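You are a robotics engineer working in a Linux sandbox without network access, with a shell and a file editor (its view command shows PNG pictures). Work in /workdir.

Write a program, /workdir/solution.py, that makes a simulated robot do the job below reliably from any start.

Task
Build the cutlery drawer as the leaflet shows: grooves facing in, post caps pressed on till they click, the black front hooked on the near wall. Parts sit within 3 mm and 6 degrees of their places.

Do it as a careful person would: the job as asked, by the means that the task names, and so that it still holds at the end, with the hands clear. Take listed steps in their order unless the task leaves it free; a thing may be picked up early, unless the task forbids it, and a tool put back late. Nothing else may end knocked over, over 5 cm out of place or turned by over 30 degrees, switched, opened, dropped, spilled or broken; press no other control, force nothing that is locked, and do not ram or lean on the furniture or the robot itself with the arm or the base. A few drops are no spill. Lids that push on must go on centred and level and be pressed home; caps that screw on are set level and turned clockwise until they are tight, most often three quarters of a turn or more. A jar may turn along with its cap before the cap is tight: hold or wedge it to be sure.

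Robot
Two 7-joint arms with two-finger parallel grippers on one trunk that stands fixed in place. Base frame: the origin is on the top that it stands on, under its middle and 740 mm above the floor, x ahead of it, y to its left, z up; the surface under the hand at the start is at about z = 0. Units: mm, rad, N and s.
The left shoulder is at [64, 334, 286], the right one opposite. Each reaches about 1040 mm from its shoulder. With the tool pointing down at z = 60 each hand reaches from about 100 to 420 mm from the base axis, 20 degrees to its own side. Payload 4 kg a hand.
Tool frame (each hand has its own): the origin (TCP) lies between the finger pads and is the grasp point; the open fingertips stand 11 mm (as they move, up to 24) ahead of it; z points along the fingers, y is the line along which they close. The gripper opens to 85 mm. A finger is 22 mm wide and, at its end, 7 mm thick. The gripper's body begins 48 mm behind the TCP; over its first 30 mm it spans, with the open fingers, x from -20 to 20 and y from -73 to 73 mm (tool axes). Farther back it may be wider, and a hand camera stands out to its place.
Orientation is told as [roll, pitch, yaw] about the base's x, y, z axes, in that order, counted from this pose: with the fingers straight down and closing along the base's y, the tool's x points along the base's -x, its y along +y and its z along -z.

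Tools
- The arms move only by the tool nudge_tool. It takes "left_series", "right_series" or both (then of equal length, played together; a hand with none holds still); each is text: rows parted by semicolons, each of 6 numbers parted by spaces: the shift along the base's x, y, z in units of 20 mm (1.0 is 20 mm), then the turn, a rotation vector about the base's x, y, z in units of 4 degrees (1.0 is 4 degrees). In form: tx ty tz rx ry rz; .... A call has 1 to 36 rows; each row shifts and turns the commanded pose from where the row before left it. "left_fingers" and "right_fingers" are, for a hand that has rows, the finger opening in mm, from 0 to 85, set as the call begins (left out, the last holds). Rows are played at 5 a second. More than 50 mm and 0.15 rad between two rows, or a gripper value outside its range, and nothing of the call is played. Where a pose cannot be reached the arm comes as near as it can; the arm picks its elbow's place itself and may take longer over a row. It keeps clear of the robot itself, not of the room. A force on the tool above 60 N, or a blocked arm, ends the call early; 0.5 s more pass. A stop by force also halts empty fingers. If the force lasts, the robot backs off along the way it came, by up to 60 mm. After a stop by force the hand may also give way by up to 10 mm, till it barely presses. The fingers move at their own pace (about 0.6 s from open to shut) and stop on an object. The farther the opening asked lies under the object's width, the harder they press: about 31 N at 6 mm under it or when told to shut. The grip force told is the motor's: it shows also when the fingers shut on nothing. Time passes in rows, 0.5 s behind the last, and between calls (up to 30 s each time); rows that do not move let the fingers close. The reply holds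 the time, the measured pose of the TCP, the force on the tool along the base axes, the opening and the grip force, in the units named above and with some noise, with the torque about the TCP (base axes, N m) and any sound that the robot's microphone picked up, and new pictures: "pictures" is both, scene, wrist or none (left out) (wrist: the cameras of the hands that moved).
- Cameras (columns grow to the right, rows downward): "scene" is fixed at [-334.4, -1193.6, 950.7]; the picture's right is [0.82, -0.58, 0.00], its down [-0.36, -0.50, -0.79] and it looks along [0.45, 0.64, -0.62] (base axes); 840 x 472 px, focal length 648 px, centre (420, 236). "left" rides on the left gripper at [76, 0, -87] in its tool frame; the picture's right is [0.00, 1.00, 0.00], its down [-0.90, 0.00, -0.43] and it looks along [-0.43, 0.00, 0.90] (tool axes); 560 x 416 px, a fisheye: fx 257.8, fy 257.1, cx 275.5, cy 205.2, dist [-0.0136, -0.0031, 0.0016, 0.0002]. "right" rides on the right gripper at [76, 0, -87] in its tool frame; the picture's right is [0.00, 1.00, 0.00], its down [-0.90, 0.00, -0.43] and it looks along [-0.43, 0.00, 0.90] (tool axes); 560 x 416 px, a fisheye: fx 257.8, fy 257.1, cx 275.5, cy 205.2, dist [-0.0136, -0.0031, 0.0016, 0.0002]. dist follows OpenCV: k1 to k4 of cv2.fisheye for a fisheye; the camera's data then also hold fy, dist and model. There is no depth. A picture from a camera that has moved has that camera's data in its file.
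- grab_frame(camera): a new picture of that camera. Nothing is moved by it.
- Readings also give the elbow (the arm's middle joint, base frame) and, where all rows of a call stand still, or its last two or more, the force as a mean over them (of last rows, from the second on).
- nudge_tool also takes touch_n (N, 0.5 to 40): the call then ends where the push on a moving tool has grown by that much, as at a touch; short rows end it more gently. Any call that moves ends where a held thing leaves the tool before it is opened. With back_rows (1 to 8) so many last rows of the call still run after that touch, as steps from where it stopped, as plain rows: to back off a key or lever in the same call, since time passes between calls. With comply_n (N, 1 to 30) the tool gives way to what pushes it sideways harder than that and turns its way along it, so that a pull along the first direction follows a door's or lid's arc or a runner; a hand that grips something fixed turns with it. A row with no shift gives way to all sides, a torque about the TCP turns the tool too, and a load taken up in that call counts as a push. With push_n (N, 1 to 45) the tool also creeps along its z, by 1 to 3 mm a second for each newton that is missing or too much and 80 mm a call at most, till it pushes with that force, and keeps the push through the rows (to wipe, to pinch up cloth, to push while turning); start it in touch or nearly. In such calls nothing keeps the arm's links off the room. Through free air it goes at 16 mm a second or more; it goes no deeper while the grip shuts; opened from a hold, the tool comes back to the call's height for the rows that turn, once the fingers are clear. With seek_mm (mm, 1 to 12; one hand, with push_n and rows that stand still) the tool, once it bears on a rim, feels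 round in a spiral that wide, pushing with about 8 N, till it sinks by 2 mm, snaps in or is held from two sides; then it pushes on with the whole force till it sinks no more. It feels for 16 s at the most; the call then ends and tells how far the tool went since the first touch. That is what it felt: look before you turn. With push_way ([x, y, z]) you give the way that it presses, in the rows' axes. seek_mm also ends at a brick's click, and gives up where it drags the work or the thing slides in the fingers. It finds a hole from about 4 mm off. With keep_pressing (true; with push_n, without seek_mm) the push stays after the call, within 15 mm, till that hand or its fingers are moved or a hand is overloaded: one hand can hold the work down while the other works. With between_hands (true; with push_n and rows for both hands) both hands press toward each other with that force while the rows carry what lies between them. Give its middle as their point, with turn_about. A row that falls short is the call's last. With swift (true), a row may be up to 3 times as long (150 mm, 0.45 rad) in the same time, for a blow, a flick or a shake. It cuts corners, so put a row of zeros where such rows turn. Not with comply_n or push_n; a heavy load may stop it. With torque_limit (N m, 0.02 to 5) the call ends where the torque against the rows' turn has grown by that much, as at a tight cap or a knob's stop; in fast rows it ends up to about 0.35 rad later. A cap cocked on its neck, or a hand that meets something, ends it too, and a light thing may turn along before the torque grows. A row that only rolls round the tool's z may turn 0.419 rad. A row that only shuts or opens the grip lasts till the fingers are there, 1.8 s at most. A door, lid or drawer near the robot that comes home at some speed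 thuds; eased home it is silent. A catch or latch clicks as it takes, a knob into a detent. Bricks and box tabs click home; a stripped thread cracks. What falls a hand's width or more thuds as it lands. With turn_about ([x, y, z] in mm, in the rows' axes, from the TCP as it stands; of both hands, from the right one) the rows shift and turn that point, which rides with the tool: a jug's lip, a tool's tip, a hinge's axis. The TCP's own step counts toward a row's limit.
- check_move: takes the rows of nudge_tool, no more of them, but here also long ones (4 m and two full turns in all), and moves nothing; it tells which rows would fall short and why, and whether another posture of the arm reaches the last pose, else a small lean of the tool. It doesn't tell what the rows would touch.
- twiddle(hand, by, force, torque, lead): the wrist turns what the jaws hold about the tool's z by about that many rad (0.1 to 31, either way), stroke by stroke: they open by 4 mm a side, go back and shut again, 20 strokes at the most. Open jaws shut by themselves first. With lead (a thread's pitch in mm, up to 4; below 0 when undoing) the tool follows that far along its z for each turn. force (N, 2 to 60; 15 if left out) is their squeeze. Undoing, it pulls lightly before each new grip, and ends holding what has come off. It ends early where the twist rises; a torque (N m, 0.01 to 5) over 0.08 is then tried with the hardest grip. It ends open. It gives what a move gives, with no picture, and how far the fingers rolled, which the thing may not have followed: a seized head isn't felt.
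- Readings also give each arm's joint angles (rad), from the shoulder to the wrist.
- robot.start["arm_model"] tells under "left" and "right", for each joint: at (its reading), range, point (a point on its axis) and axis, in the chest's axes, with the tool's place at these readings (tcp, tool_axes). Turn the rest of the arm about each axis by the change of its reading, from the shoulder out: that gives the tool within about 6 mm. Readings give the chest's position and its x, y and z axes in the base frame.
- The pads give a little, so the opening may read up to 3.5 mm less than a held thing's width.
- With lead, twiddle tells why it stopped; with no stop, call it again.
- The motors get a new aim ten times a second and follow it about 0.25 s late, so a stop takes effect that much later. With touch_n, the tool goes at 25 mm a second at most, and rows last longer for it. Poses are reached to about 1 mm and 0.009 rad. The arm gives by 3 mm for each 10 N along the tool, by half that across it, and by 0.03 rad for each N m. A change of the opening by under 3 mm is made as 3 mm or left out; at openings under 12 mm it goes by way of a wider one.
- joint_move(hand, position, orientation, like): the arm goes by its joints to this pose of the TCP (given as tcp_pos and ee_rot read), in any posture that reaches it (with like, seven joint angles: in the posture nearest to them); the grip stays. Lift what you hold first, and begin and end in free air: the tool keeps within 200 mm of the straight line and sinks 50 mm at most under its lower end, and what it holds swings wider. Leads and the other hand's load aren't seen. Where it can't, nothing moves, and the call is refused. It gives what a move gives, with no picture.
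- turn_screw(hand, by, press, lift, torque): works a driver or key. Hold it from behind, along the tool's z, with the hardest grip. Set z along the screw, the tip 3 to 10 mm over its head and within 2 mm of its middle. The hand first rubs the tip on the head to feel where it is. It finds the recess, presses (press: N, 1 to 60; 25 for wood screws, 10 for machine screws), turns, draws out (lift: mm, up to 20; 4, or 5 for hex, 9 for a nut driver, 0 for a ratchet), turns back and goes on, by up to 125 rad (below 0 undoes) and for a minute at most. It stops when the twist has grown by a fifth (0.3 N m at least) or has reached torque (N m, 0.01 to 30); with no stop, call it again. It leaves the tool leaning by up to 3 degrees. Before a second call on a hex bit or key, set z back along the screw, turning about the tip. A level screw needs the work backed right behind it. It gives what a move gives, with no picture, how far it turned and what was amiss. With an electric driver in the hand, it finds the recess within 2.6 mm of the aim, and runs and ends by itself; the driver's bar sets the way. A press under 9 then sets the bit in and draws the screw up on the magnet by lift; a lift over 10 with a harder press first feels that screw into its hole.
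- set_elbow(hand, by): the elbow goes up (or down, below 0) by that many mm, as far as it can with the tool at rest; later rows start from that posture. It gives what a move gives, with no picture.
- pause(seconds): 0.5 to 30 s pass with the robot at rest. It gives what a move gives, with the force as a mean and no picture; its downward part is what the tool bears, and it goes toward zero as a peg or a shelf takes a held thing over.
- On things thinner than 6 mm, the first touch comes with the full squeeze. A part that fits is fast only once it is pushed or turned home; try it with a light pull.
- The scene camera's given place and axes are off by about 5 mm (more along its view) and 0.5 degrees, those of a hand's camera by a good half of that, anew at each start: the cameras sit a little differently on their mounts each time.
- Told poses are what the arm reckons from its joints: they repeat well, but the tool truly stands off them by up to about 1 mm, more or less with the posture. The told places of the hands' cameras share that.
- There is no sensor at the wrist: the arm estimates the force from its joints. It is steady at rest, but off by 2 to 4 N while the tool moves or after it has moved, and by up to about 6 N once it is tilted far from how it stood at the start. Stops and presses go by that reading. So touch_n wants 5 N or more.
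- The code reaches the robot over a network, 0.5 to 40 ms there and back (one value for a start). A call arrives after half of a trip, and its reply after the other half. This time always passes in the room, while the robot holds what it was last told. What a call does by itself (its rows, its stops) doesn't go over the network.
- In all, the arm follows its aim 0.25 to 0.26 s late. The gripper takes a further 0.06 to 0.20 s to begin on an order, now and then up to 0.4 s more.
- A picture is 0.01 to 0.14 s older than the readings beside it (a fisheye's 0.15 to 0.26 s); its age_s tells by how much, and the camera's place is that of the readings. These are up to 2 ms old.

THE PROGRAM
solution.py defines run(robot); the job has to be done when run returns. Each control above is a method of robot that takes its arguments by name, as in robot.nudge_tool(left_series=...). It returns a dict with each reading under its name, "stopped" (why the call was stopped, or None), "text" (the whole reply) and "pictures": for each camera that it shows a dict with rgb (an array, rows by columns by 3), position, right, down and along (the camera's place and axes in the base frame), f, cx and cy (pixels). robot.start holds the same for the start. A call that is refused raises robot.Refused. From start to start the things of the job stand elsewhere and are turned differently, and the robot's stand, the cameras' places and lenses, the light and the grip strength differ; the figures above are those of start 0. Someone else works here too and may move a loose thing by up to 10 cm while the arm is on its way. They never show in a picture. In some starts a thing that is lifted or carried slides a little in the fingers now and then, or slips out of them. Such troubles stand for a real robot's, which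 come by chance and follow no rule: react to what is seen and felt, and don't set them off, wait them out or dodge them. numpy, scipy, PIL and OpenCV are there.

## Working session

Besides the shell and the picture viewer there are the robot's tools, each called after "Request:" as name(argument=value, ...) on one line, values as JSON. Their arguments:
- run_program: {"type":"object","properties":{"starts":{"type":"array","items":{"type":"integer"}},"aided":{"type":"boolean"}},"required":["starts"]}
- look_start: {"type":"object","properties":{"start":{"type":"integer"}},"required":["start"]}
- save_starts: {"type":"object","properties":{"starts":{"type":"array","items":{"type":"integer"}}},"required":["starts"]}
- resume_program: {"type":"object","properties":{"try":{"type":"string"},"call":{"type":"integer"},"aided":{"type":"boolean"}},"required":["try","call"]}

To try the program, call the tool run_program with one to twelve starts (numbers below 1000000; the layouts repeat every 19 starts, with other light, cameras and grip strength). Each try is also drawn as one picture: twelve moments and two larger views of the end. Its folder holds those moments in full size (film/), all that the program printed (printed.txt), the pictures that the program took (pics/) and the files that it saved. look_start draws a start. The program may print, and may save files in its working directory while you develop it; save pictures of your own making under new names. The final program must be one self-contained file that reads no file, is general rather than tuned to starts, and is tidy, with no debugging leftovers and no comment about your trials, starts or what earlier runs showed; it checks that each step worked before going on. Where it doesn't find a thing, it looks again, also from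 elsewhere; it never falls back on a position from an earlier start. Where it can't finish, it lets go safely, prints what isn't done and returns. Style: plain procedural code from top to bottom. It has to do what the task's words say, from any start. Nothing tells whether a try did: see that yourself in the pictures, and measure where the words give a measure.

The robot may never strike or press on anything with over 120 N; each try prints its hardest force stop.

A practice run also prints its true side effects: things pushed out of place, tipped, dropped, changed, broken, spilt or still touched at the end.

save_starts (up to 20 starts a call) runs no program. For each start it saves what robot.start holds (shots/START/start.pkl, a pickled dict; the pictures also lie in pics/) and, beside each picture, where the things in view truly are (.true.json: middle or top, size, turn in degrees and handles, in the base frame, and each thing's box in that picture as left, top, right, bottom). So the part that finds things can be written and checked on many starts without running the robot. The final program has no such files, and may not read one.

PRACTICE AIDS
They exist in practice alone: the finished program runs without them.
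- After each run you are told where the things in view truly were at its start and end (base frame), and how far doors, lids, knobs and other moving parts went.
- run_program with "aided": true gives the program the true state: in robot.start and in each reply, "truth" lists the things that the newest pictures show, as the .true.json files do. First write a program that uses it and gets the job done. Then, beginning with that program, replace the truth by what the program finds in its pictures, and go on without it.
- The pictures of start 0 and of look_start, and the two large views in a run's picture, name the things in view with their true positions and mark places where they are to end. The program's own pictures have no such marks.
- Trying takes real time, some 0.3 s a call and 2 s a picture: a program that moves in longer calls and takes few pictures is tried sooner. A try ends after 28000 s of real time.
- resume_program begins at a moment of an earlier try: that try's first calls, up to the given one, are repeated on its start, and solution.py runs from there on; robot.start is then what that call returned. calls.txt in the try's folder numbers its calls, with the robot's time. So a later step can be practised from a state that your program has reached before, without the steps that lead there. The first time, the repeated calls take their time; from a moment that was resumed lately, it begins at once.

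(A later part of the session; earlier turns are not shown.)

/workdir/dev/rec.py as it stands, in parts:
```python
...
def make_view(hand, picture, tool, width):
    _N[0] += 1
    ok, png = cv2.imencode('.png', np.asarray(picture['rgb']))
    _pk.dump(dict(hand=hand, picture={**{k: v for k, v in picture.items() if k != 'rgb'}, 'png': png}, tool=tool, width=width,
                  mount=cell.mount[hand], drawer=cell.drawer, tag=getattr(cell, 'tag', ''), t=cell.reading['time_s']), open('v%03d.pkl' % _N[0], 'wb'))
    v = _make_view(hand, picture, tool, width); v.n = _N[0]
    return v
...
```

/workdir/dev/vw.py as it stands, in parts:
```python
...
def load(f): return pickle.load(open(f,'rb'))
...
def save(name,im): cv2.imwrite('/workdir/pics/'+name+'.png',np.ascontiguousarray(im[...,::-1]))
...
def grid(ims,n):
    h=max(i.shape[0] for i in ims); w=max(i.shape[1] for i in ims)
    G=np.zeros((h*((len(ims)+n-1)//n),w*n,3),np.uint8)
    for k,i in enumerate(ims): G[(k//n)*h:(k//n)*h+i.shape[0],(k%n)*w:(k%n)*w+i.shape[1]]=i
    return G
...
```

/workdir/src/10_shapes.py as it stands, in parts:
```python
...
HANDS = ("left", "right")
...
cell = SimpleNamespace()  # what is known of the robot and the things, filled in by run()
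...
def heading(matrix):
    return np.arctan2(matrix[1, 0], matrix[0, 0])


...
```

```bash
cd /workdir && cat src/20_vision.py && cat src/40_arms.py
```

```text
# ---------------------------------------------------------------- cameras

def project(view, points):
    """Columns and rows of points in a hand camera's fisheye picture."""
    local = (points - view.camera[:3, 3]) @ view.camera[:3, :3]
    off_axis = np.hypot(local[..., 0], local[..., 1])
    angle = np.arctan2(off_axis, local[..., 2])
    scale = angle * np.polyval(view.bend, angle ** 2) / np.maximum(off_axis, 1e-9)
    return local[..., :2] * scale[..., None] * view.focal + view.centre


def sample(image, pixels):
    """The picture's values at any array of pixels."""
    flat = pixels.reshape(-1, 2).astype(np.float32)
    padded = np.resize(flat, (len(flat) // 1024 + 1, 1024, 2))
    values = cv2.remap(image, padded, None, cv2.INTER_LINEAR, borderMode=cv2.BORDER_REPLICATE)
    return values.reshape(-1, *image.shape[2:])[:len(flat)].reshape(pixels.shape[:-1] + image.shape[2:])


def finger_lead(width):
    """How far the fingertips stand ahead of the TCP at this opening."""
    return np.sqrt(57.0 ** 2 - (width / 2 - 5) ** 2) - 32.7


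def hand_outline(width):
    """Boxes in the tool's frame that hide things from its camera."""
    boxes = [(-38, 38, -42, 42, -200, -50)]
    for side in (-1, 1):
        boxes.append((-13, 13, *sorted(side * (width / 2 + np.array([-0.3, 14]))), -30, finger_lead(width) + 2))
        boxes.append((-22, 22, *sorted(side * np.array([min(width / 2, 12) - 0.3, 80])), -110, -32))
        boxes.append((-22, 22, *sorted(side * (width / 2 + np.array([-0.3, 40]))), -40, finger_lead(width) - 34))
    return np.array(boxes, float)


def make_view(hand, picture, tool, width):
    told = np.eye(4)
    told[:3] = np.array([picture[key] for key in ("right", "down", "along", "position")]).T
    rgb = np.asarray(picture["rgb"], np.float32)
    return SimpleNamespace(
        hand=hand, rgb=rgb, told=told, camera=told @ cell.mount[hand], tool=tool,
        outline=hand_outline(width), focal=np.array([picture["f"], picture["fy"]]),
        centre=np.array([picture["cx"], picture["cy"]]), bend=np.r_[picture["dist"][::-1], 1.0])


def crossed(boxes, frame, eye, points):
    """Whether the line from each point to the eye passes through one of the boxes."""
    back = np.linalg.inv(frame)
    start = apply(back, points)[:, None]
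    ray = apply(back, eye) - start + 1e-9
    first, second = (boxes[:, 0::2] - start) / ray, (boxes[:, 1::2] - start) / ray
    enter = np.maximum(np.minimum(first, second).max(2), 0)
    leave = np.minimum(np.maximum(first, second).min(2), 1)
    return (enter < leave).any(1)


def visible(view, points, things=()):
    """Whether points are in the picture, hidden neither by the hand nor by things (shape, pose)."""
    pixels = project(view, points)
    size = np.array(view.rgb.shape[1::-1])
    shown = ((pixels > 5) & (pixels < size - 6)).all(1)
    shown &= np.linalg.norm(pixels - size / 2, axis=1) < size[0] / 2 - 12
    for boxes, frame in [(view.outline, view.tool)] + [(s.boxes, at) for s, at in things]:
        shown[shown] = ~crossed(boxes, frame, view.camera[:3, 3], points[shown])
    return shown


# ---------------------------------------------------------------- fitting a shape's edges

def edges_in_view(view, form, at, others):
    """The edge points that this view should show."""
    edges = form.edges
    eye = apply(np.linalg.inv(at), view.camera[:3, 3])
    facing = np.einsum("nkj,nj->nk", edges[:, 2:], unit(eye - edges[:, 0]))
    edges = edges[facing.max(1) > 0.2]
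    clear = edges[:, 0] + 0.3 * (edges[:, 2] + edges[:, 3])
    return edges[visible(view, apply(at, clear), [(form, at)] + list(others))]


def edge_profiles(view, at, edges, reach):
    """The strength of the colour step at each quarter pixel across each edge point."""
    pixels = project(view, apply(at, edges[:, 0]))
    along = unit(project(view, apply(at, edges[:, 0] + edges[:, 1])) - pixels)
    across = along @ np.array([[0, 1], [-1, 0]])
    steps = np.arange(-4 * reach - 8, 4 * reach + 9) / 4
    grid = pixels[:, None] + steps[:, None] * across[:, None]
    colours = np.mean([sample(view.rgb, grid + k * along[:, None]) for k in (-1.5, -0.5, 0.5, 1.5)], 0)
    slope = 4 * np.linalg.norm(gaussian_filter1d(colours, 2.5, axis=1, order=1), axis=2)
    level = gaussian_filter1d(colours.mean(2), 8, axis=1)
    return pixels, across, slope[:, 8:-8], (slope / (3.0 + 0.03 * level))[:, 8:-8]


def find_edges(view, at, edges, reach):
    """Where the picture has a step near each edge point, its direction and how sure that is."""
    pixels, across, slope, contrast = edge_profiles(view, at, edges, reach)
    steps = np.linspace(-reach, reach, slope.shape[1])
    peaks = (slope[:, 1:-1] >= slope[:, :-2]) & (slope[:, 1:-1] > slope[:, 2:])
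    merit = peaks * (np.sqrt(contrast) * np.exp(-0.5 * (steps / reach) ** 2))[:, 1:-1]
    rows, best = np.arange(len(edges)), merit.argmax(1) + 1
    before, peak, after = (slope[rows, best + k] for k in (-1, 0, 1))
    nudge = np.clip((before - after) / (2 * (before - 2 * peak + after) - 1e-9), -1, 1) / 4
    sure = np.clip(contrast[rows, best] - 0.6, 0, 1) * peaks.any(1)
    return pixels + across * (steps[best] + nudge)[:, None], across, sure


def settle(arrange, guess, spread, reaches):
    """Moves the unknowns till the edges of the (view, shape, pose, others) that arrange gives
    for them lie on the pictures' edges. Spread says how far each may be from its guess.
    Returns them, and each edge point with whether it was found."""
    guess, spread = np.array(guess, float), np.array(spread, float)
    values, free = guess.copy(), np.flatnonzero(spread)
    for reach in reaches:
        marks = []
        for view, form, at, others in arrange(values):
            edges = edges_in_view(view, form, at, others)
            marks.append((edges, *find_edges(view, at, edges, reach)))
        sure = np.concatenate([mark[3] for mark in marks])

        def misses(trial):
            return np.concatenate([((project(view, apply(at, edges[:, 0])) - found) * across).sum(1)
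                                   for (view, _, at, _), (edges, found, across, _) in zip(arrange(trial), marks)])

        miss = misses(values)
        slopes = np.array([(misses(values + 0.01 * spread * np.eye(len(values))[k]) - miss) / 0.01 for k in free]).T
        step = np.zeros(len(free))
        for scale in np.geomspace(reach, reach / 5, 8):
            weight = 2 * sure / (1 + ((miss + slopes @ step) / scale) ** 2) ** 2
            weighted = slopes.T * weight
            step = -np.linalg.solve(weighted @ slopes + np.eye(len(free)),
                                    weighted @ miss + (values - guess)[free] / spread[free])
        values[free] += step * spread[free]
    found = (np.abs(misses(values)) < 1.0) & (sure > 0.2)
    return values, np.concatenate([mark[0] for mark in marks]), found


# ---------------------------------------------------------------- what the arms can reach

UPPER_ARM, FOREARM, WRIST = 421.0, 314.0, 309.0
CAMERA = np.array([76.0, 0.0, -87.0])  # in the tool's frame
HIGH = 330.0  # a height of the TCP that clears all that stands on the bench


def posture(hand, tool):
    """Elbow, wrist, the wrist's bend and the last joint's angle, with the elbow up."""
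    shoulder, along = cell.shoulder[hand], tool[:3, 2]
    wrist = tool[:3, 3] - WRIST * along
    span = np.linalg.norm(wrist - shoulder)
    out = (wrist - shoulder) / span
    cosine = np.clip((UPPER_ARM ** 2 + span ** 2 - FOREARM ** 2) / (2 * UPPER_ARM * span), -1, 1)
    elbow = shoulder + UPPER_ARM * (out * cosine + unit((0, 0, 1) - out * out[2]) * np.sqrt(1 - cosine ** 2))
    forearm = unit(wrist - elbow) @ tool[:3, :3]
    return elbow, wrist, np.arccos(forearm[2]), np.arctan2(forearm[1], forearm[0])


def box_points(boxes, spacing):
    grids = [np.meshgrid(*[np.linspace(box[k], box[k + 1], int((box[k + 1] - box[k]) / spacing) + 2)
                           for k in (0, 2, 4)]) for box in boxes]
    return np.concatenate([np.stack(grid, -1).reshape(-1, 3) for grid in grids])


def hand_points(width):
    """Points of the fingers, their links, the gripper, its camera and the wrist."""
    lead, half = finger_lead(width), width / 2
    fingers = box_points([(-11, 11, half, half + 7, lead - 30, lead)], 6)
    links = box_points([(-18, 18, half, half + 22, lead - 58, lead - 40),
                        (-20, 20, 25, 60 + width / 7, -90, -48)], 14)
    body = box_points([(-36, 36, -36, 36, -300, -70), (55, 98, -22, 22, -125, -76),
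                       (40, 82, -45, 45, -200, -155)], 24)
    return np.concatenate([fingers, fingers * (1, -1, 1), links, links * (1, -1, 1), body])


def strain(hand, tool, points):
    """0 for an easy pose, more towards the arm's limits, and infinite where the arm cannot
    take it or would bring the points (in the tool's frame) near the robot or the leaflets."""
    elbow, wrist, bend, twist = posture(hand, tool)
    span = np.linalg.norm(wrist - cell.shoulder[hand])
    if not (252 < span < 727 and 0.25 < bend < 1.9):
        return np.inf
    points = apply(tool, points)
    forearm = np.linspace(elbow, wrist, 6)
    for other, shoulder in cell.shoulder.items():
        room = np.where(points[:, 2] < 120, 54, 66 if other == hand else 80)
        if (np.linalg.norm(points[:, :2] - shoulder[:2], axis=1) < room).any():
            return np.inf
    if (np.linalg.norm(points[:, :2], axis=1) < 55).any() or (np.linalg.norm(forearm[:, :2], axis=1) < 100).any():
        return np.inf  # the mast between the arms
    if cell.drawer is not None:
        local = apply(np.linalg.inv(cell.drawer), points)
        if ((local[:, 2] < 285) & (local[:, 0] > np.minimum(130 + 0.45 * local[:, 2], 185))).any():
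            return np.inf  # the leaflets that stand behind the drawer
    return max(0, 285 - span) / 30 + max(0, span - 600) / 100 + max(0, abs(twist) - 2.3) * 3


def easy(hand, tool, points):
    """The strain of a pose to stop at: the last joint must be off its stop there."""
    return strain(hand, tool, points) if abs(posture(hand, tool)[3]) < 2.8 else np.inf


def yaw_and_lean(tool):
    """Splits the tool's orientation into a turn about the vertical and a lean from it."""
    x, y, z, w = Rotation.from_matrix(tool[:3, :3] @ DOWN[:3, :3]).as_quat()
    yaw = 2 * np.arctan2(z, w)
    return yaw, unpose(pose(rz=-yaw) @ tool @ DOWN)[3:]


def leg(start, end, turns):
    """Poses on the straight way to the end, one for each row, with so many extra full turns."""
    (yaw, lean), (end_yaw, end_lean) = yaw_and_lean(start), yaw_and_lean(end)
    turn = wrap(end_yaw - yaw) + 2 * np.pi * turns
    shift = end[:3, 3] - start[:3, 3]
    rows = int(max(np.linalg.norm(shift) / 42, np.hypot(turn, np.linalg.norm(end_lean - lean)) / 0.13)) + 1
    return [pose(*(start[:3, 3] + t * shift), rz=yaw + t * turn) @ pose(0, 0, 0, *(lean + t * (end_lean - lean))) @ DOWN
            for t in np.arange(1, rows + 1) / rows]


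def route(hand, stops, points):
    """A way through the stops that keeps clear and keeps the last joint in range, or None."""
    way = [cell.aim[hand]]
    joint = cell.reading[hand + "_joint angles"][6] * cell.twist_sign[hand]
    for stop in stops:
        for turns in (0, 1, -1):
            poses = leg(way[-1], stop, turns)
            twists = np.unwrap([posture(hand, p)[3] for p in [way[-1]] + poses])
            twists += 2 * np.pi * np.round((joint - twists[0]) / (2 * np.pi))
            if np.abs(twists[1:]).max() < max(2.95, abs(twists[0]) + 0.02):
                break
        else:
            return None
        if not all(np.isfinite(strain(hand, p, points)) for p in poses[:-1]):
            return None
        way, joint = way + poses, twists[-1]
    return way[1:]


# ---------------------------------------------------------------- moving

def note(reply):
    cell.reading.update({key: value for key, value in reply.items() if key != "pictures"})
    return reply


def measured(hand):
    tool = pose(*cell.reading[hand + "_tcp_pos"])
    tool[:3, :3] = Rotation.from_euler("xyz", cell.reading[hand + "_ee_rot"]).as_matrix() @ np.diag([-1, 1, -1])
    return tool


def opening(hand):
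    return cell.reading[hand + "_width"]


def play(hand, poses, fingers=None, **options):
    """Moves the hand's aim through the poses. Returns why it was stopped, or None."""
    if fingers is not None:
        options[hand + "_fingers"] = float(fingers)
    for first in range(0, len(poses), 36):
        way = [cell.aim[hand]] + list(poses[first:first + 36])
        rows = [np.r_[(b[:3, 3] - a[:3, 3]) / 20, unpose(b @ np.linalg.inv(a))[3:] / (4 * DEG)]
                for a, b in zip(way, way[1:])]
        options[hand + "_series"] = "; ".join(" ".join("%.5f" % value for value in row) for row in rows)
        stopped = note(cell.robot.nudge_tool(**options))["stopped"]
        cell.aim[hand] = way[-1]
        if stopped:
            cell.aim[hand] = measured(hand)
            return stopped
    return None


def anchor(hand):
    """In free air: brings the reckoned aim to within the arm's smallest step of where the hand is."""
    tool, limit = measured(hand), np.repeat([0.35, 0.003], 3)
    cell.aim[hand] = tool @ pose(*np.clip(unpose(between(tool, cell.aim[hand])), -limit, limit))


def steps(start, end, length):
    """Poses on a short straight way, so many mm apart."""
    change = unpose(between(start, end))
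    count = int(max(np.linalg.norm(change[:3]) / length, np.linalg.norm(change[3:]) / 0.1)) + 1
    return [start @ pose(*(change * k / count)) for k in range(1, count + 1)]


def glide(hand, tool, length=25.0, fingers=None, **options):
    return play(hand, steps(cell.aim[hand], tool, length), fingers, **options)


def park_pose(hand):
    side = np.sign(cell.shoulder[hand][1])
    return pose(*(cell.shoulder[hand][:2] + (180, 270 * side)), HIGH, rz=side) @ DOWN


def travel(hand, tool, load=None, fingers=None):
    """Takes the hand, with the points of its load, through free air to a pose."""
    other = HANDS[hand == "left"]
    if not cell.parked[other]:
        cell.parked[hand] = True
        park(other)
    points = hand_points(opening(hand) if fingers is None else max(opening(hand), fingers))
    if load is not None:
        points = np.concatenate([points, load])
    here, way = cell.aim[hand], None
    lowest = min(apply(here, points)[:, 2].min() - here[2, 3], apply(tool, points)[:, 2].min() - tool[2, 3])
    level = 100 - lowest
    for height in (level, level + 70, max(HIGH, level + 205)):
        start, end = at_height(here, max(here[2, 3], height)), at_height(tool, max(tool[2, 3], height))
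        hubs = [cell.shoulder[hand][:2] + radius * unit(p[:2, 3] - cell.shoulder[hand][:2])
                for radius in (330, 480) for p in (start + end) [None] / 2]
        if cell.drawer is not None:
            hubs.insert(0, cell.drawer[:2, 3])
        choices = [[]] + [[pose(*(hub - p[:2, 3])) @ p for p in (start, end)] for hub in hubs]
        for choice in choices:
            stops = [start] + choice + [end, tool]
            stops = [b for a, b in zip([here] + stops, stops) if np.abs(a - b).max() > 1e-6]
            way = route(hand, stops, points)
            if way is not None:
                break
        if way is not None:
            break
    if way is None:
        raise Trouble("the %s hand finds no clear way" % hand)
    cell.parked[hand] = False
    stopped = play(hand, way + [tool], fingers)
    miss = unpose(between(tool, measured(hand)))
    anchor(hand)
    if stopped or np.linalg.norm(miss[:3]) > 5 or np.linalg.norm(miss[3:]) > 0.04:
        raise Trouble("the %s hand did not get there (%s)" % (hand, stopped or "it fell short"))


def park(hand):
    travel(hand, park_pose(hand))
    cell.parked[hand] = True


def look(hand):
    """A picture from the hand's camera, with the hand at rest."""
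    picture = cell.robot.grab_frame(camera=hand)["pictures"][hand]
    return make_view(hand, picture, measured(hand), opening(hand))


def wake(robot):
    """Takes in the robot's state and lifts both hands clear."""
    model = robot.start["arm_model"]
    cell.robot, cell.reading, cell.drawer = robot, {}, None
    note(robot.start)
    chest = np.array(robot.start["chest position"])
    cell.shoulder = {h: chest + (*model[h]["point"][0][:2], model[h]["point"][1][2]) for h in HANDS}
    cell.twist_sign = {h: -np.sign(np.dot(model[h]["axis"][6], model[h]["tool_axes"][2])) for h in HANDS}
    cell.mount = {h: np.eye(4) for h in HANDS}
    cell.aim = {h: measured(h) for h in HANDS}
    cell.parked = {h: True for h in HANDS}
    for hand in HANDS:
        glide(hand, at_height(cell.aim[hand], max(HIGH, cell.aim[hand][2, 3])))
```

```bash
cd /workdir && cat dev/rec.py dev/vw.py dev/x4.py dev/cal0.py
```

```text
# ======== development harness (not part of the final program) ========
import pickle as _pk, time as _tm
_make_view = make_view
_N = [0]
def make_view(hand, picture, tool, width):
    _N[0] += 1
    ok, png = cv2.imencode('.png', np.asarray(picture['rgb']))
    _pk.dump(dict(hand=hand, picture={**{k: v for k, v in picture.items() if k != 'rgb'}, 'png': png}, tool=tool, width=width,
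                  mount=cell.mount[hand], drawer=cell.drawer, tag=getattr(cell, 'tag', ''), t=cell.reading['time_s']), open('v%03d.pkl' % _N[0], 'wb'))
    v = _make_view(hand, picture, tool, width); v.n = _N[0]
    return v
_LOG = open('log.txt', 'w')
def log(*a): print(*a, file=_LOG); _LOG.flush()
_play = play
def play(hand, poses, fingers=None, **options):
    want = poses[-1]
    r = _play(hand, poses, fingers, **options)
    m = measured(hand); R = cell.reading
    extra = [l for l in R['text'].split('\n') if not l.startswith(('left', 'right', 'time', 'chest'))]
    log('  %5.1f' % R['time_s'], hand[0], len(poses), 'to', np.round(want[:3, 3], 1), 'err', np.round(m[:3, 3] - want[:3, 3], 1), np.round(unpose(m @ np.linalg.inv(want))[3:] / DEG, 1),
        'F', R[hand + '_ft_force'], 'M', R[hand + '_moment'], 'w', R[hand + '_width'], 'el', int(np.linalg.norm(posture(hand, m)[0]-R[hand+'_elbow'])), 'q7', round(R[hand + '_joint angles'][6], 2), round(float(posture(hand, m)[3] * cell.twist_sign[hand]), 2), options or '', [e[:110] for e in extra] or '')
    return r
import sys,pickle,cv2,numpy as np,glob,os
def load(f): return pickle.load(open(f,'rb'))
def rays(pic,uv):
    uv=np.asarray(uv,float)
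    x=(uv[...,0]-pic['cx'])/pic['f']; y=(uv[...,1]-pic['cy'])/pic.get('fy',pic['f'])
    if 'dist' in pic:
        k=pic['dist']; td=np.hypot(x,y); t=td.copy()
        for _ in range(8): t=td/(1+k[0]*t**2+k[1]*t**4+k[2]*t**6+k[3]*t**8)
        s=np.sin(t)/np.maximum(td,1e-9); d=np.stack([x*s,y*s,np.cos(t)],-1)
    else: d=np.stack([x,y,np.ones_like(x)],-1)
    return d@np.array([pic['right'],pic['down'],pic['along']])
def proj(pic,P):
    c=(np.asarray(P,float)-pic['position'])@np.array([pic['right'],pic['down'],pic['along']]).T
    if 'dist' in pic:
        k=pic['dist']; r=np.hypot(c[...,0],c[...,1]); t=np.arctan2(r,c[...,2])
        s=t*(1+k[0]*t**2+k[1]*t**4+k[2]*t**6+k[3]*t**8)/np.maximum(r,1e-9)
        return np.stack([c[...,0]*s*pic['f']+pic['cx'],c[...,1]*s*pic['fy']+pic['cy']],-1)
    return np.stack([c[...,0]/c[...,2]*pic['f']+pic['cx'],c[...,1]/c[...,2]*pic['f']+pic['cy']],-1)
def plane(pic,o,eu,ev,w,h,res):
    u,v=np.meshgrid(np.arange(int(w/res))*res,np.arange(int(h/res))*res)
    P=np.array(o,float)+u[...,None]*np.array(eu,float)+v[...,None]*np.array(ev,float)
    m=proj(pic,P).astype(np.float32)
    return cv2.remap(np.ascontiguousarray(pic['rgb']),m[...,0],m[...,1],cv2.INTER_CUBIC)
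def save(name,im): cv2.imwrite('/workdir/pics/'+name+'.png',np.ascontiguousarray(im[...,::-1]))
def up(im,s): return cv2.resize(im,None,fx=s,fy=s,interpolation=cv2.INTER_CUBIC)
def grid(ims,n):
    h=max(i.shape[0] for i in ims); w=max(i.shape[1] for i in ims)
    G=np.zeros((h*((len(ims)+n-1)//n),w*n,3),np.uint8)
    for k,i in enumerate(ims): G[(k//n)*h:(k//n)*h+i.shape[0],(k%n)*w:(k%n)*w+i.shape[1]]=i
    return G
def gam(im,g=0.6): return (255*(im/255.)**g).astype(np.uint8)
def top(pic,cx,cy,z,wx,wy,res,tick=10,g=0.75):
    """rows = +x, columns = +y"""
    im=gam(plane(pic,[cx-wx/2,cy-wy/2,z],[0,1,0],[1,0,0],wy,wx,res),g).copy()
    if tick:
        for k in range(-40,41):
            a=int(round((wy/2+k*tick)/res)); b=int(round((wx/2+k*tick)/res))
            c=(255,0,0) if k==0 else (255,255,0)
            cv2.line(im,(a,0),(a,8 if k%5 else 16),c,1); cv2.line(im,(0,b),(8 if k%5 else 16,b),c,1)
            for j in range(-40,41):
                cv2.circle(im,(a,int(round((wx/2+j*tick)/res))),1,(255,0,0) if j==0 and k==0 else (0,255,255),-1)
    return im
def side(pic,c,eu,w,h,res,tick=5,g=0.6):
    eu=np.array(eu,float); o=np.array(c,float)-eu*w/2+np.array([0,0,h/2])
    im=gam(plane(pic,o,eu,[0,0,-1],w,h,res),g).copy()
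    for k in range(-40,41):
        for j in range(-40,41):
            cv2.circle(im,(int(round((w/2+k*tick)/res)),int(round((h/2+j*tick)/res))),1,(255,0,0) if j==0 or k==0 else (0,255,255),-1)
    return im
def run(robot):
    wake(robot)
    tr=robot.start['truth']
    fr=[t for t in tr if t['name']=='long divider'][0]
    D=pose(fr['centre'][0]-60,fr['centre'][1]-325)
    def see(h,T,tag):
        cell.tag=tag
        travel(h,T); look(h)
    for h in HANDS:
        s=np.sign(cell.shoulder[h][1])
        see(h,pose(340,250*s,400)@DOWN,'lookout'); cell.parked[h]=True
    cell.parked={h:False for h in HANDS}
    cell.drawer=D
    pts=hand_points(85)
    for h in sorted(HANDS,key=lambda h:-abs(cell.shoulder[h][1]-D[1,3])):
        for yaw,z in ((90,215),(0,215),(0,130),(-90,215),(180,215)):
            opts=[D@pose(0,0,z,rz=yaw*DEG)@pose(-25 if z>200 else -45)@DOWN]
            T=opts[0]; pull=unit(cell.shoulder[h][:2]-T[:2,3])
            for k in range(0,100,20):
                T2=pose(*(pull*k))@T
                if np.isfinite(easy(h,T2,pts)): see(h,T2,'cal'); break
    spots=[(-80,270),(30,380),(-130,-240),(-20,-350),(-160,60),(-160,-90),(-40,-480)]
    for x,y in spots:
        best=min(((easy(h,T,pts)+abs(wrap(yaw*DEG))*0.1+(h!=getattr(cell,'last',''))*0.2,h,T) for h in HANDS for yaw in range(-90,91,45)
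                  for T in [D@pose(x,y,230,rz=yaw*DEG)@pose(-25)@DOWN]),key=lambda c:c[0])
        if np.isfinite(best[0]): see(best[1],best[2],'survey'); cell.last=best[1]
    th={}
    for t in robot.start['truth']+robot.grab_frame(camera='scene')['truth']: th[(t['name'],tuple(t['centre']))]=t
    _pk.dump(dict(D=D,things=list(th.values())),open('truth.pkl','wb'))
    if abs(robot.start['left_tcp_pos'][0]-365.4)<0.3:
        h=cell.last
        for ax in range(6):
            log('axis',ax)
            for k in range(9 if ax<3 else 6):
                v=np.zeros(6); v[ax]=0.35 if ax<3 else 0.004
                A=cell.aim[h].copy(); A[:3,3]+=v[:3]; A[:3,:3]=pose(*v)[:3,:3]@A[:3,:3]
                _play(h,[A]); log('FINE',cell.reading[h+'_tcp_pos'],cell.reading[h+'_ee_rot'],cell.reading[h+'_joint angles'])
from vw import *
from scipy.spatial.transform import Rotation as Rot
from scipy.optimize import least_squares
from scipy.ndimage import map_coordinates, gaussian_filter1d
def corr(pic,c):
    A=np.array([pic['right'],pic['down'],pic['along']]); q=dict(pic)
    q['position']=pic['position']+c[3:6]@A; q['right'],q['down'],q['along']=Rot.from_rotvec(c[:3]).as_matrix()@A
    return q
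def fingers(uv):
    u,v=uv.T; return (v>235)|(np.hypot(u-280,v-208)>270)|(v<6)
def measure(pic,P,T,rng):
    uv=proj(pic,P); t=proj(pic,P+T)-uv; t/=np.linalg.norm(t,axis=1)[:,None]; n=np.c_[-t[:,1],t[:,0]]
    s=np.arange(-rng-2,rng+2.01,0.25); a=np.arange(-2,3)
    G=uv[:,None,None]+n[:,None,None]*s[None,:,None,None]+t[:,None,None]*a[None,None,:,None]
    im=pic['rgb'].astype(np.float32)
    prof=cv2.remap(im,G[...,0].reshape(len(P),-1).astype(np.float32),G[...,1].reshape(len(P),-1).astype(np.float32),cv2.INTER_CUBIC).reshape(len(P),len(s),len(a),3).mean(2)
    g=np.linalg.norm(gaussian_filter1d(prof,2.5,axis=1,order=1),axis=2)*4
    k=g[:,8:-8].argmax(1)+8; i=np.arange(len(P))
    d=(g[i,k-1]-g[i,k+1])/(2*(g[i,k-1]-2*g[i,k]+g[i,k+1])-1e-9)
    return uv+n*(s[k]+0.25*np.clip(d,-1,1))[:,None],n,g[i,k],~fingers(uv)
if __name__=='__main__':
    d='../runs/005_start3'
    names=['c0','c1','c2','c3','c4','c5','c6','p0','p1','k1','f0','f1','f2','r0']
    pics={n:load(f'{d}/{n}.pkl')['pic'] for n in names}
    def model(x,name):
        zx,hx,hy=x[6:9]; P=[];T=[];O=[]
        cam=pics[name]['position']
        if name[0] in 'cp':
          for s in(-1,1):
            if s*(cam[0]-340)<100:
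              for y in np.arange(-100,101,8): P.append([340+s*hx,-280+y,zx]);T.append([0,1,0]);O.append([s,0,0])
            if s*(cam[1]+280)<140:
              for y in np.arange(-60,61,8): P.append([340+y,-280+s*hy,zx]);T.append([1,0,0]);O.append([0,s,0])
        if name[0] in 'f':
          for cx in (290,345):
            for s in(-1,1):
              if s*(cam[0]-cx)<3:
                for y in np.r_[-115:-70:5,-10:-9,70:115:5]: P.append([cx+5*s,45+y,64]);T.append([0,1,0]);O.append([s,0,0])
        if name[0] in 'r':
          for cy in (-480,-524):
            for y in np.r_[-75:-10:5,10:75:5]: P.append([260+y,cy+5,64]);T.append([1,0,0]);O.append([0,1,0])
        return np.array(P,float).reshape(-1,3),np.array(T,float).reshape(-1,3),np.array(O,float).reshape(-1,3)
    x=np.r_[np.zeros(6),10,102,142,0]
    for rng in (8,5,3,2,2):
        M={}
        for n in names:
            P,T,O=model(x,n)
            if len(P): 
                q=corr(pics[n],x); m=measure(q,P,T,rng); M[n]=m+(np.sign(((proj(q,P+O)-proj(q,P))*m[1]).sum(1)),)
        def res(x,split=False):
            out={}
            for n,(m,nn,g,ok,sg) in M.items():
                P,T,O=model(x,n); out[n]=((((proj(corr(pics[n],x),P)-m)*nn).sum(1)*sg+x[9])[ok&(g>8)])
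            return out if split else np.concatenate(list(out.values()))
        x=least_squares(res,x,loss='cauchy',f_scale=0.4,x_scale=[.001]*3+[1]*6+[.3]).x
        print(np.round(np.degrees(x[:3]),3),np.round(x[3:],2),np.median(abs(res(x))))
    np.save('cal3.npy',x[:6])
```

```bash
cd /workdir && cat > dev/ds.py <<'E'
# offline dataset access
import sys,pickle,glob,os,time
sys.path.insert(0,'/workdir/dev')
for f in sorted(glob.glob('/workdir/src/[1-9]*.py')): exec(compile(open(f).read(),f,'exec'))
from vw import save,up,grid,gam
cell.mount={h:np.eye(4) for h in HANDS}; cell.drawer=None
def loadv(f,mount=None):
    d=pickle.load(open(f,'rb')); p=dict(d['picture']); p['rgb']=cv2.imdecode(p['png'],cv2.IMREAD_COLOR)
    if mount=='saved': cell.mount[d['hand']]=d['mount']
    v=make_view(d['hand'],p,d['tool'],d['width']); v.tag=d['tag']; v.u8=p['rgb']; v.file=f; v.d=d; v.n=int(f[-7:-4]); return v
def views(run,mount=None): return [loadv(f,mount) for f in sorted(glob.glob(f'/workdir/runs/{run}/v[0-9]*.pkl'))]
def truth(run): return pickle.load(open(f'/workdir/runs/{run}/truth.pkl','rb'))
RUNS=['007_start0','007_start5']+['009_start%d'%k for k in (1,2,4,7,12,15,16,17)]
E
cat > /tmp/a.py <<'E'
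exec(open('/workdir/dev/ds.py').read())
ims=[]
for r in RUNS[:6]:
    V=views(r); print(r,[(v.hand[0],v.tag[0]) for v in V])
    ims+=[v.u8 for v in V if v.tag=='lookout']
save('a',grid(ims,4))
t=truth(RUNS[0])
for x in t['things']: print({k:v for k,v in x.items() if k!='box'})
E
python /tmp/a.py
```

```text
007_start0 [('l', 'l'), ('r', 'l'), ('l', 'c'), ('l', 'c'), ('l', 'c'), ('l', 'c'), ('l', 'c'), ('l', 'c'), ('l', 'c'), ('r', 'c'), ('r', 'c'), ('r', 'c'), ('r', 'c'), ('r', 'c'), ('l', 's'), ('l', 's'), ('r', 's'), ('r', 's'), ('r', 's'), ('r', 's')]
007_start5 [('l', 'l'), ('r', 'l'), ('l', 'c'), ('l', 'c'), ('l', 'c'), ('l', 'c'), ('l', 'c'), ('l', 'c'), ('r', 'c'), ('r', 'c'), ('r', 'c'), ('r', 'c'), ('r', 'c'), ('r', 'c'), ('r', 'c'), ('l', 's'), ('l', 's'), ('l', 's'), ('l', 's'), ('l', 's'), ('l', 's'), ('r', 's')]
009_start1 [('l', 'l'), ('r', 'l'), ('r', 'c'), ('r', 'c'), ('r', 'c'), ('r', 'c'), ('r', 'c'), ('l', 'c'), ('l', 'c'), ('l', 'c'), ('l', 'c'), ('l', 'c'), ('l', 's'), ('l', 's'), ('l', 's'), ('r', 's'), ('l', 's'), ('l', 's'), ('r', 's')]
009_start2 [('l', 'l'), ('r', 'l'), ('l', 'c'), ('l', 'c'), ('l', 'c'), ('l', 'c'), ('l', 'c'), ('r', 'c'), ('r', 'c'), ('r', 'c'), ('r', 'c'), ('l', 's'), ('l', 's'), ('r', 's'), ('r', 's'), ('r', 's'), ('r', 's')]
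009_start4 [('l', 'l'), ('r', 'l'), ('r', 'c'), ('r', 'c'), ('r', 'c'), ('r', 'c'), ('r', 'c'), ('l', 'c'), ('l', 'c'), ('l', 'c'), ('l', 'c'), ('l', 'c'), ('l', 's'), ('l', 's'), ('l', 's'), ('r', 's'), ('l', 's'), ('l', 's'), ('r', 's')]
009_start7 [('l', 'l'), ('r', 'l'), ('l', 'c'), ('l', 'c'), ('l', 'c'), ('l', 'c'), ('l', 'c'), ('r', 'c'), ('r', 'c'), ('r', 'c'), ('r', 'c'), ('l', 's'), ('l', 's'), ('r', 's'), ('r', 's'), ('r', 's'), ('r', 's')]
{'name': 'long drawer wall', 'centre': [290.0, 45.0, 34.0], 'size': [245.0, 10.0, 60.0], 'yaw': -90.0, 'tilt': 0, 'foot_top_z': [4.0, 64.0]}
{'name': 'short drawer wall', 'centre': [260.0, -480.0, 34.0], 'size': [165.0, 10.0, 60.0], 'yaw': 180.0, 'tilt': 0, 'foot_top_z': [4.0, 64.0]}
{'name': 'drawer bin', 'centre': [404.0, -544.0, 28.0], 'size': [55.0, 79.0, 56.0], 'yaw': 1.0, 'tilt': 0, 'foot_top_z': [0.0, 56.0]}
{'name': 'long drawer wall', 'centre': [345.0, 45.0, 34.0], 'size': [245.0, 10.0, 60.0], 'yaw': -90.0, 'tilt': 0, 'foot_top_z': [4.0, 64.0]}
{'name': 'short drawer wall', 'centre': [260.0, -524.0, 34.0], 'size': [165.0, 10.0, 60.0], 'yaw': 180.0, 'tilt': 0, 'foot_top_z': [4.0, 64.0]}
{'name': 'drawer bin', 'centre': [316.0, -754.0, 28.0], 'size': [55.0, 79.0, 56.0], 'yaw': -170.0, 'tilt': 0, 'foot_top_z': [0.0, 56.0]}
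{'name': 'long divider', 'centre': [400.0, 45.0, 25.0], 'size': [257.0, 6.0, 42.0], 'yaw': -90.0, 'tilt': 0, 'foot_top_z': [4.0, 46.0]}
{'name': 'cross divider', 'centre': [260.0, -568.0, 25.0], 'size': [177.0, 6.0, 42.0], 'yaw': 0.0, 'tilt': 0, 'foot_top_z': [4.0, 46.0]}
{'name': 'cross divider', 'centre': [260.0, -612.0, 25.0], 'size': [177.0, 6.0, 42.0], 'yaw': 0.0, 'tilt': 0, 'foot_top_z': [4.0, 46.0]}
{'name': 'cross divider', 'centre': [260.0, -656.0, 25.0], 'size': [177.0, 6.0, 42.0], 'yaw': 0.0, 'tilt': 0, 'foot_top_z': [4.0, 46.0]}
{'name': 'hook-on drawer front', 'centre': [212.0, 45.0, 44.0], 'size': [284.0, 65.0, 80.0], 'yaw': -90.0, 'tilt': 0, 'foot_top_z': [4.0, 84.0]}
{'name': 'post cap', 'centre': [183.0, -135.0, 8.0], 'size': [24.0, 24.0, 15.0], 'yaw': -37.0, 'tilt': 0, 'foot_top_z': [0.0, 15.0]}
{'name': 'post cap', 'centre': [167.0, -263.0, 8.0], 'size': [24.0, 24.0, 15.0], 'yaw': -142.0, 'tilt': 0, 'foot_top_z': [0.0, 15.0]}
{'name': 'post cap', 'centre': [129.0, -199.0, 8.0], 'size': [24.0, 24.0, 15.0], 'yaw': -96.0, 'tilt': 0, 'foot_top_z': [0.0, 15.0]}
{'name': 'post cap', 'centre': [155.0, -422.0, 8.0], 'size': [24.0, 24.0, 15.0], 'yaw': -99.0, 'tilt': 0, 'foot_top_z': [0.0, 15.0]}
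{'name': 'drawer leaflet', 'centre': [602.0, -77.0, 133.0], 'size': [420.0, 193.0, 265.0], 'yaw': -91.0, 'tilt': 0, 'foot_top_z': [0.0, 265.0]}
{'name': 'gooseneck spout', 'centre': [425.0, 489.0, 95.0], 'size': [26.0, 125.0, 175.0], 'yaw': 0.0, 'tilt': 1, 'foot_top_z': [6.0, 184.0]}
```

View /workdir/pics/a.png

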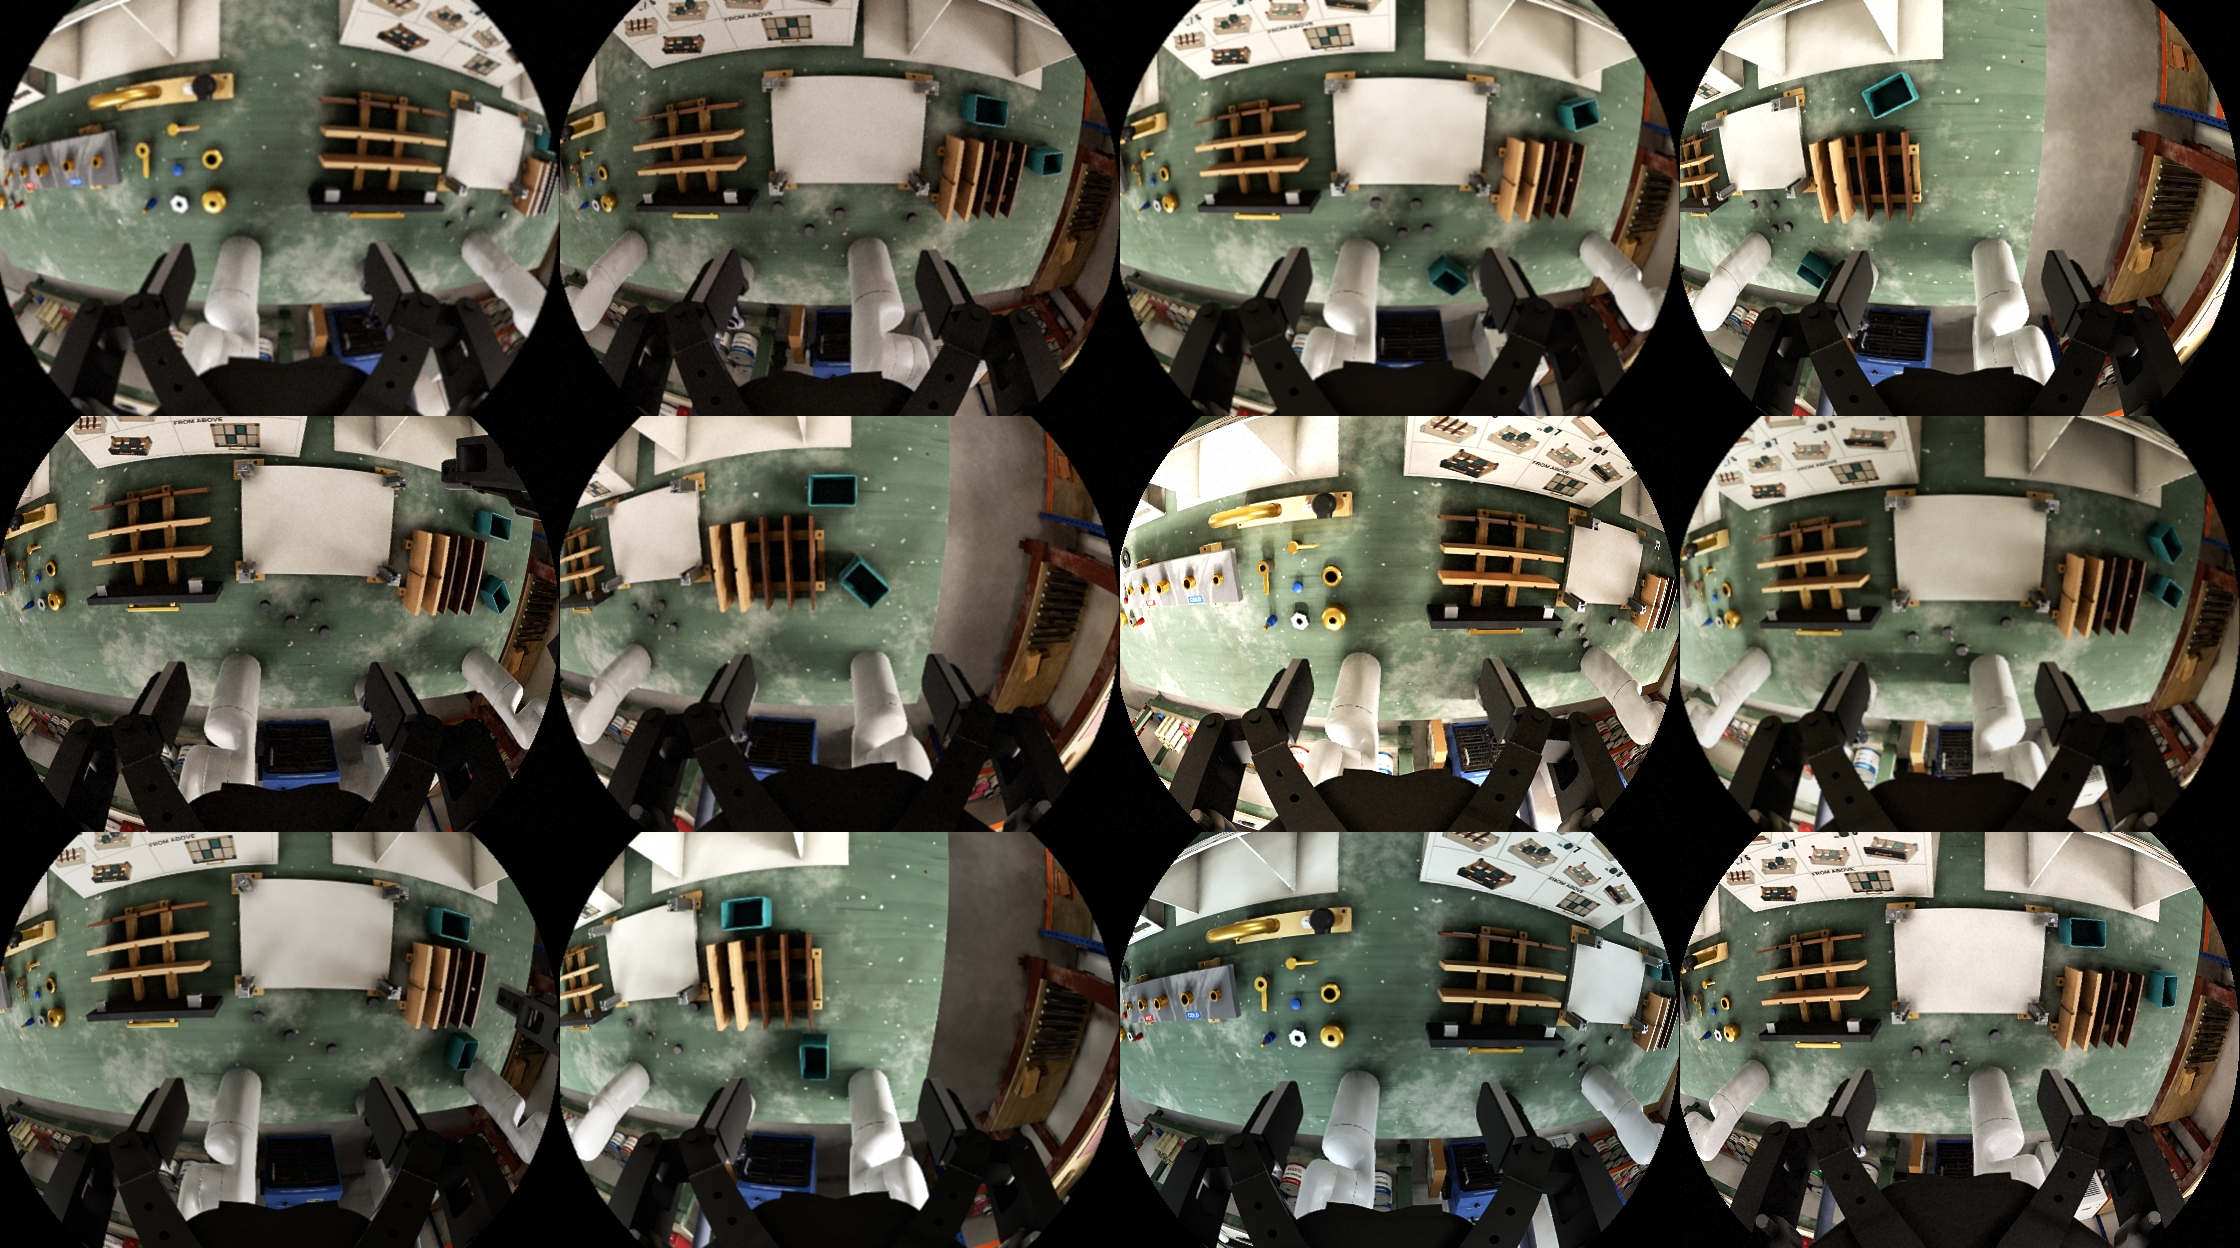

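View /workdir/start0/pics/000_scene.png

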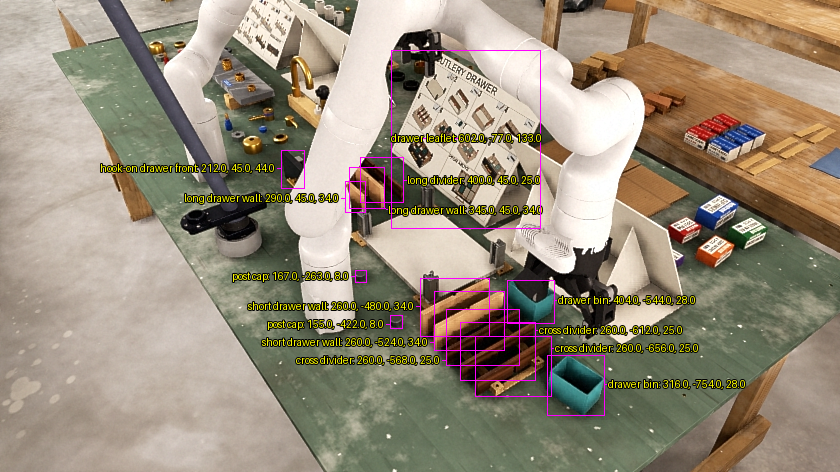

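```bash
cd /workdir && cat > /tmp/a.py <<'E'
exec(open('/workdir/dev/ds.py').read())
V=views('009_start16')
save('a',grid([v.u8 for v in V[2:]][:16],4))
for v in V: print(v.hand,v.tag,np.round(v.tool[:3,3]),round(np.degrees(heading(v.tool))))
E
python /tmp/a.py
```

```text
left lookout [340. 251. 400.] 0
right lookout [ 340. -249.  400.] 0
right cal [390. 147. 215.] 90
right cal [365. 170. 215.] 0
right cal [345. 170. 131.] 0
right cal [391. 194. 215.] -90
right cal [417. 168. 216.] 180
left cal [391. 145. 215.] 90
left cal [364. 170. 215.] 0
left cal [345. 169. 130.] 0
left cal [390. 194. 215.] -90
left cal [415. 170. 214.] -180
left survey [285. 440. 230.] 0
left survey [395. 550. 229.] 0
left survey [235. -71. 229.] 0
right survey [ 345. -178.  230.] 0
left survey [205. 230. 229.] 0
left survey [206.  80. 230.] 0
right survey [ 325. -310.  230.] 0
```

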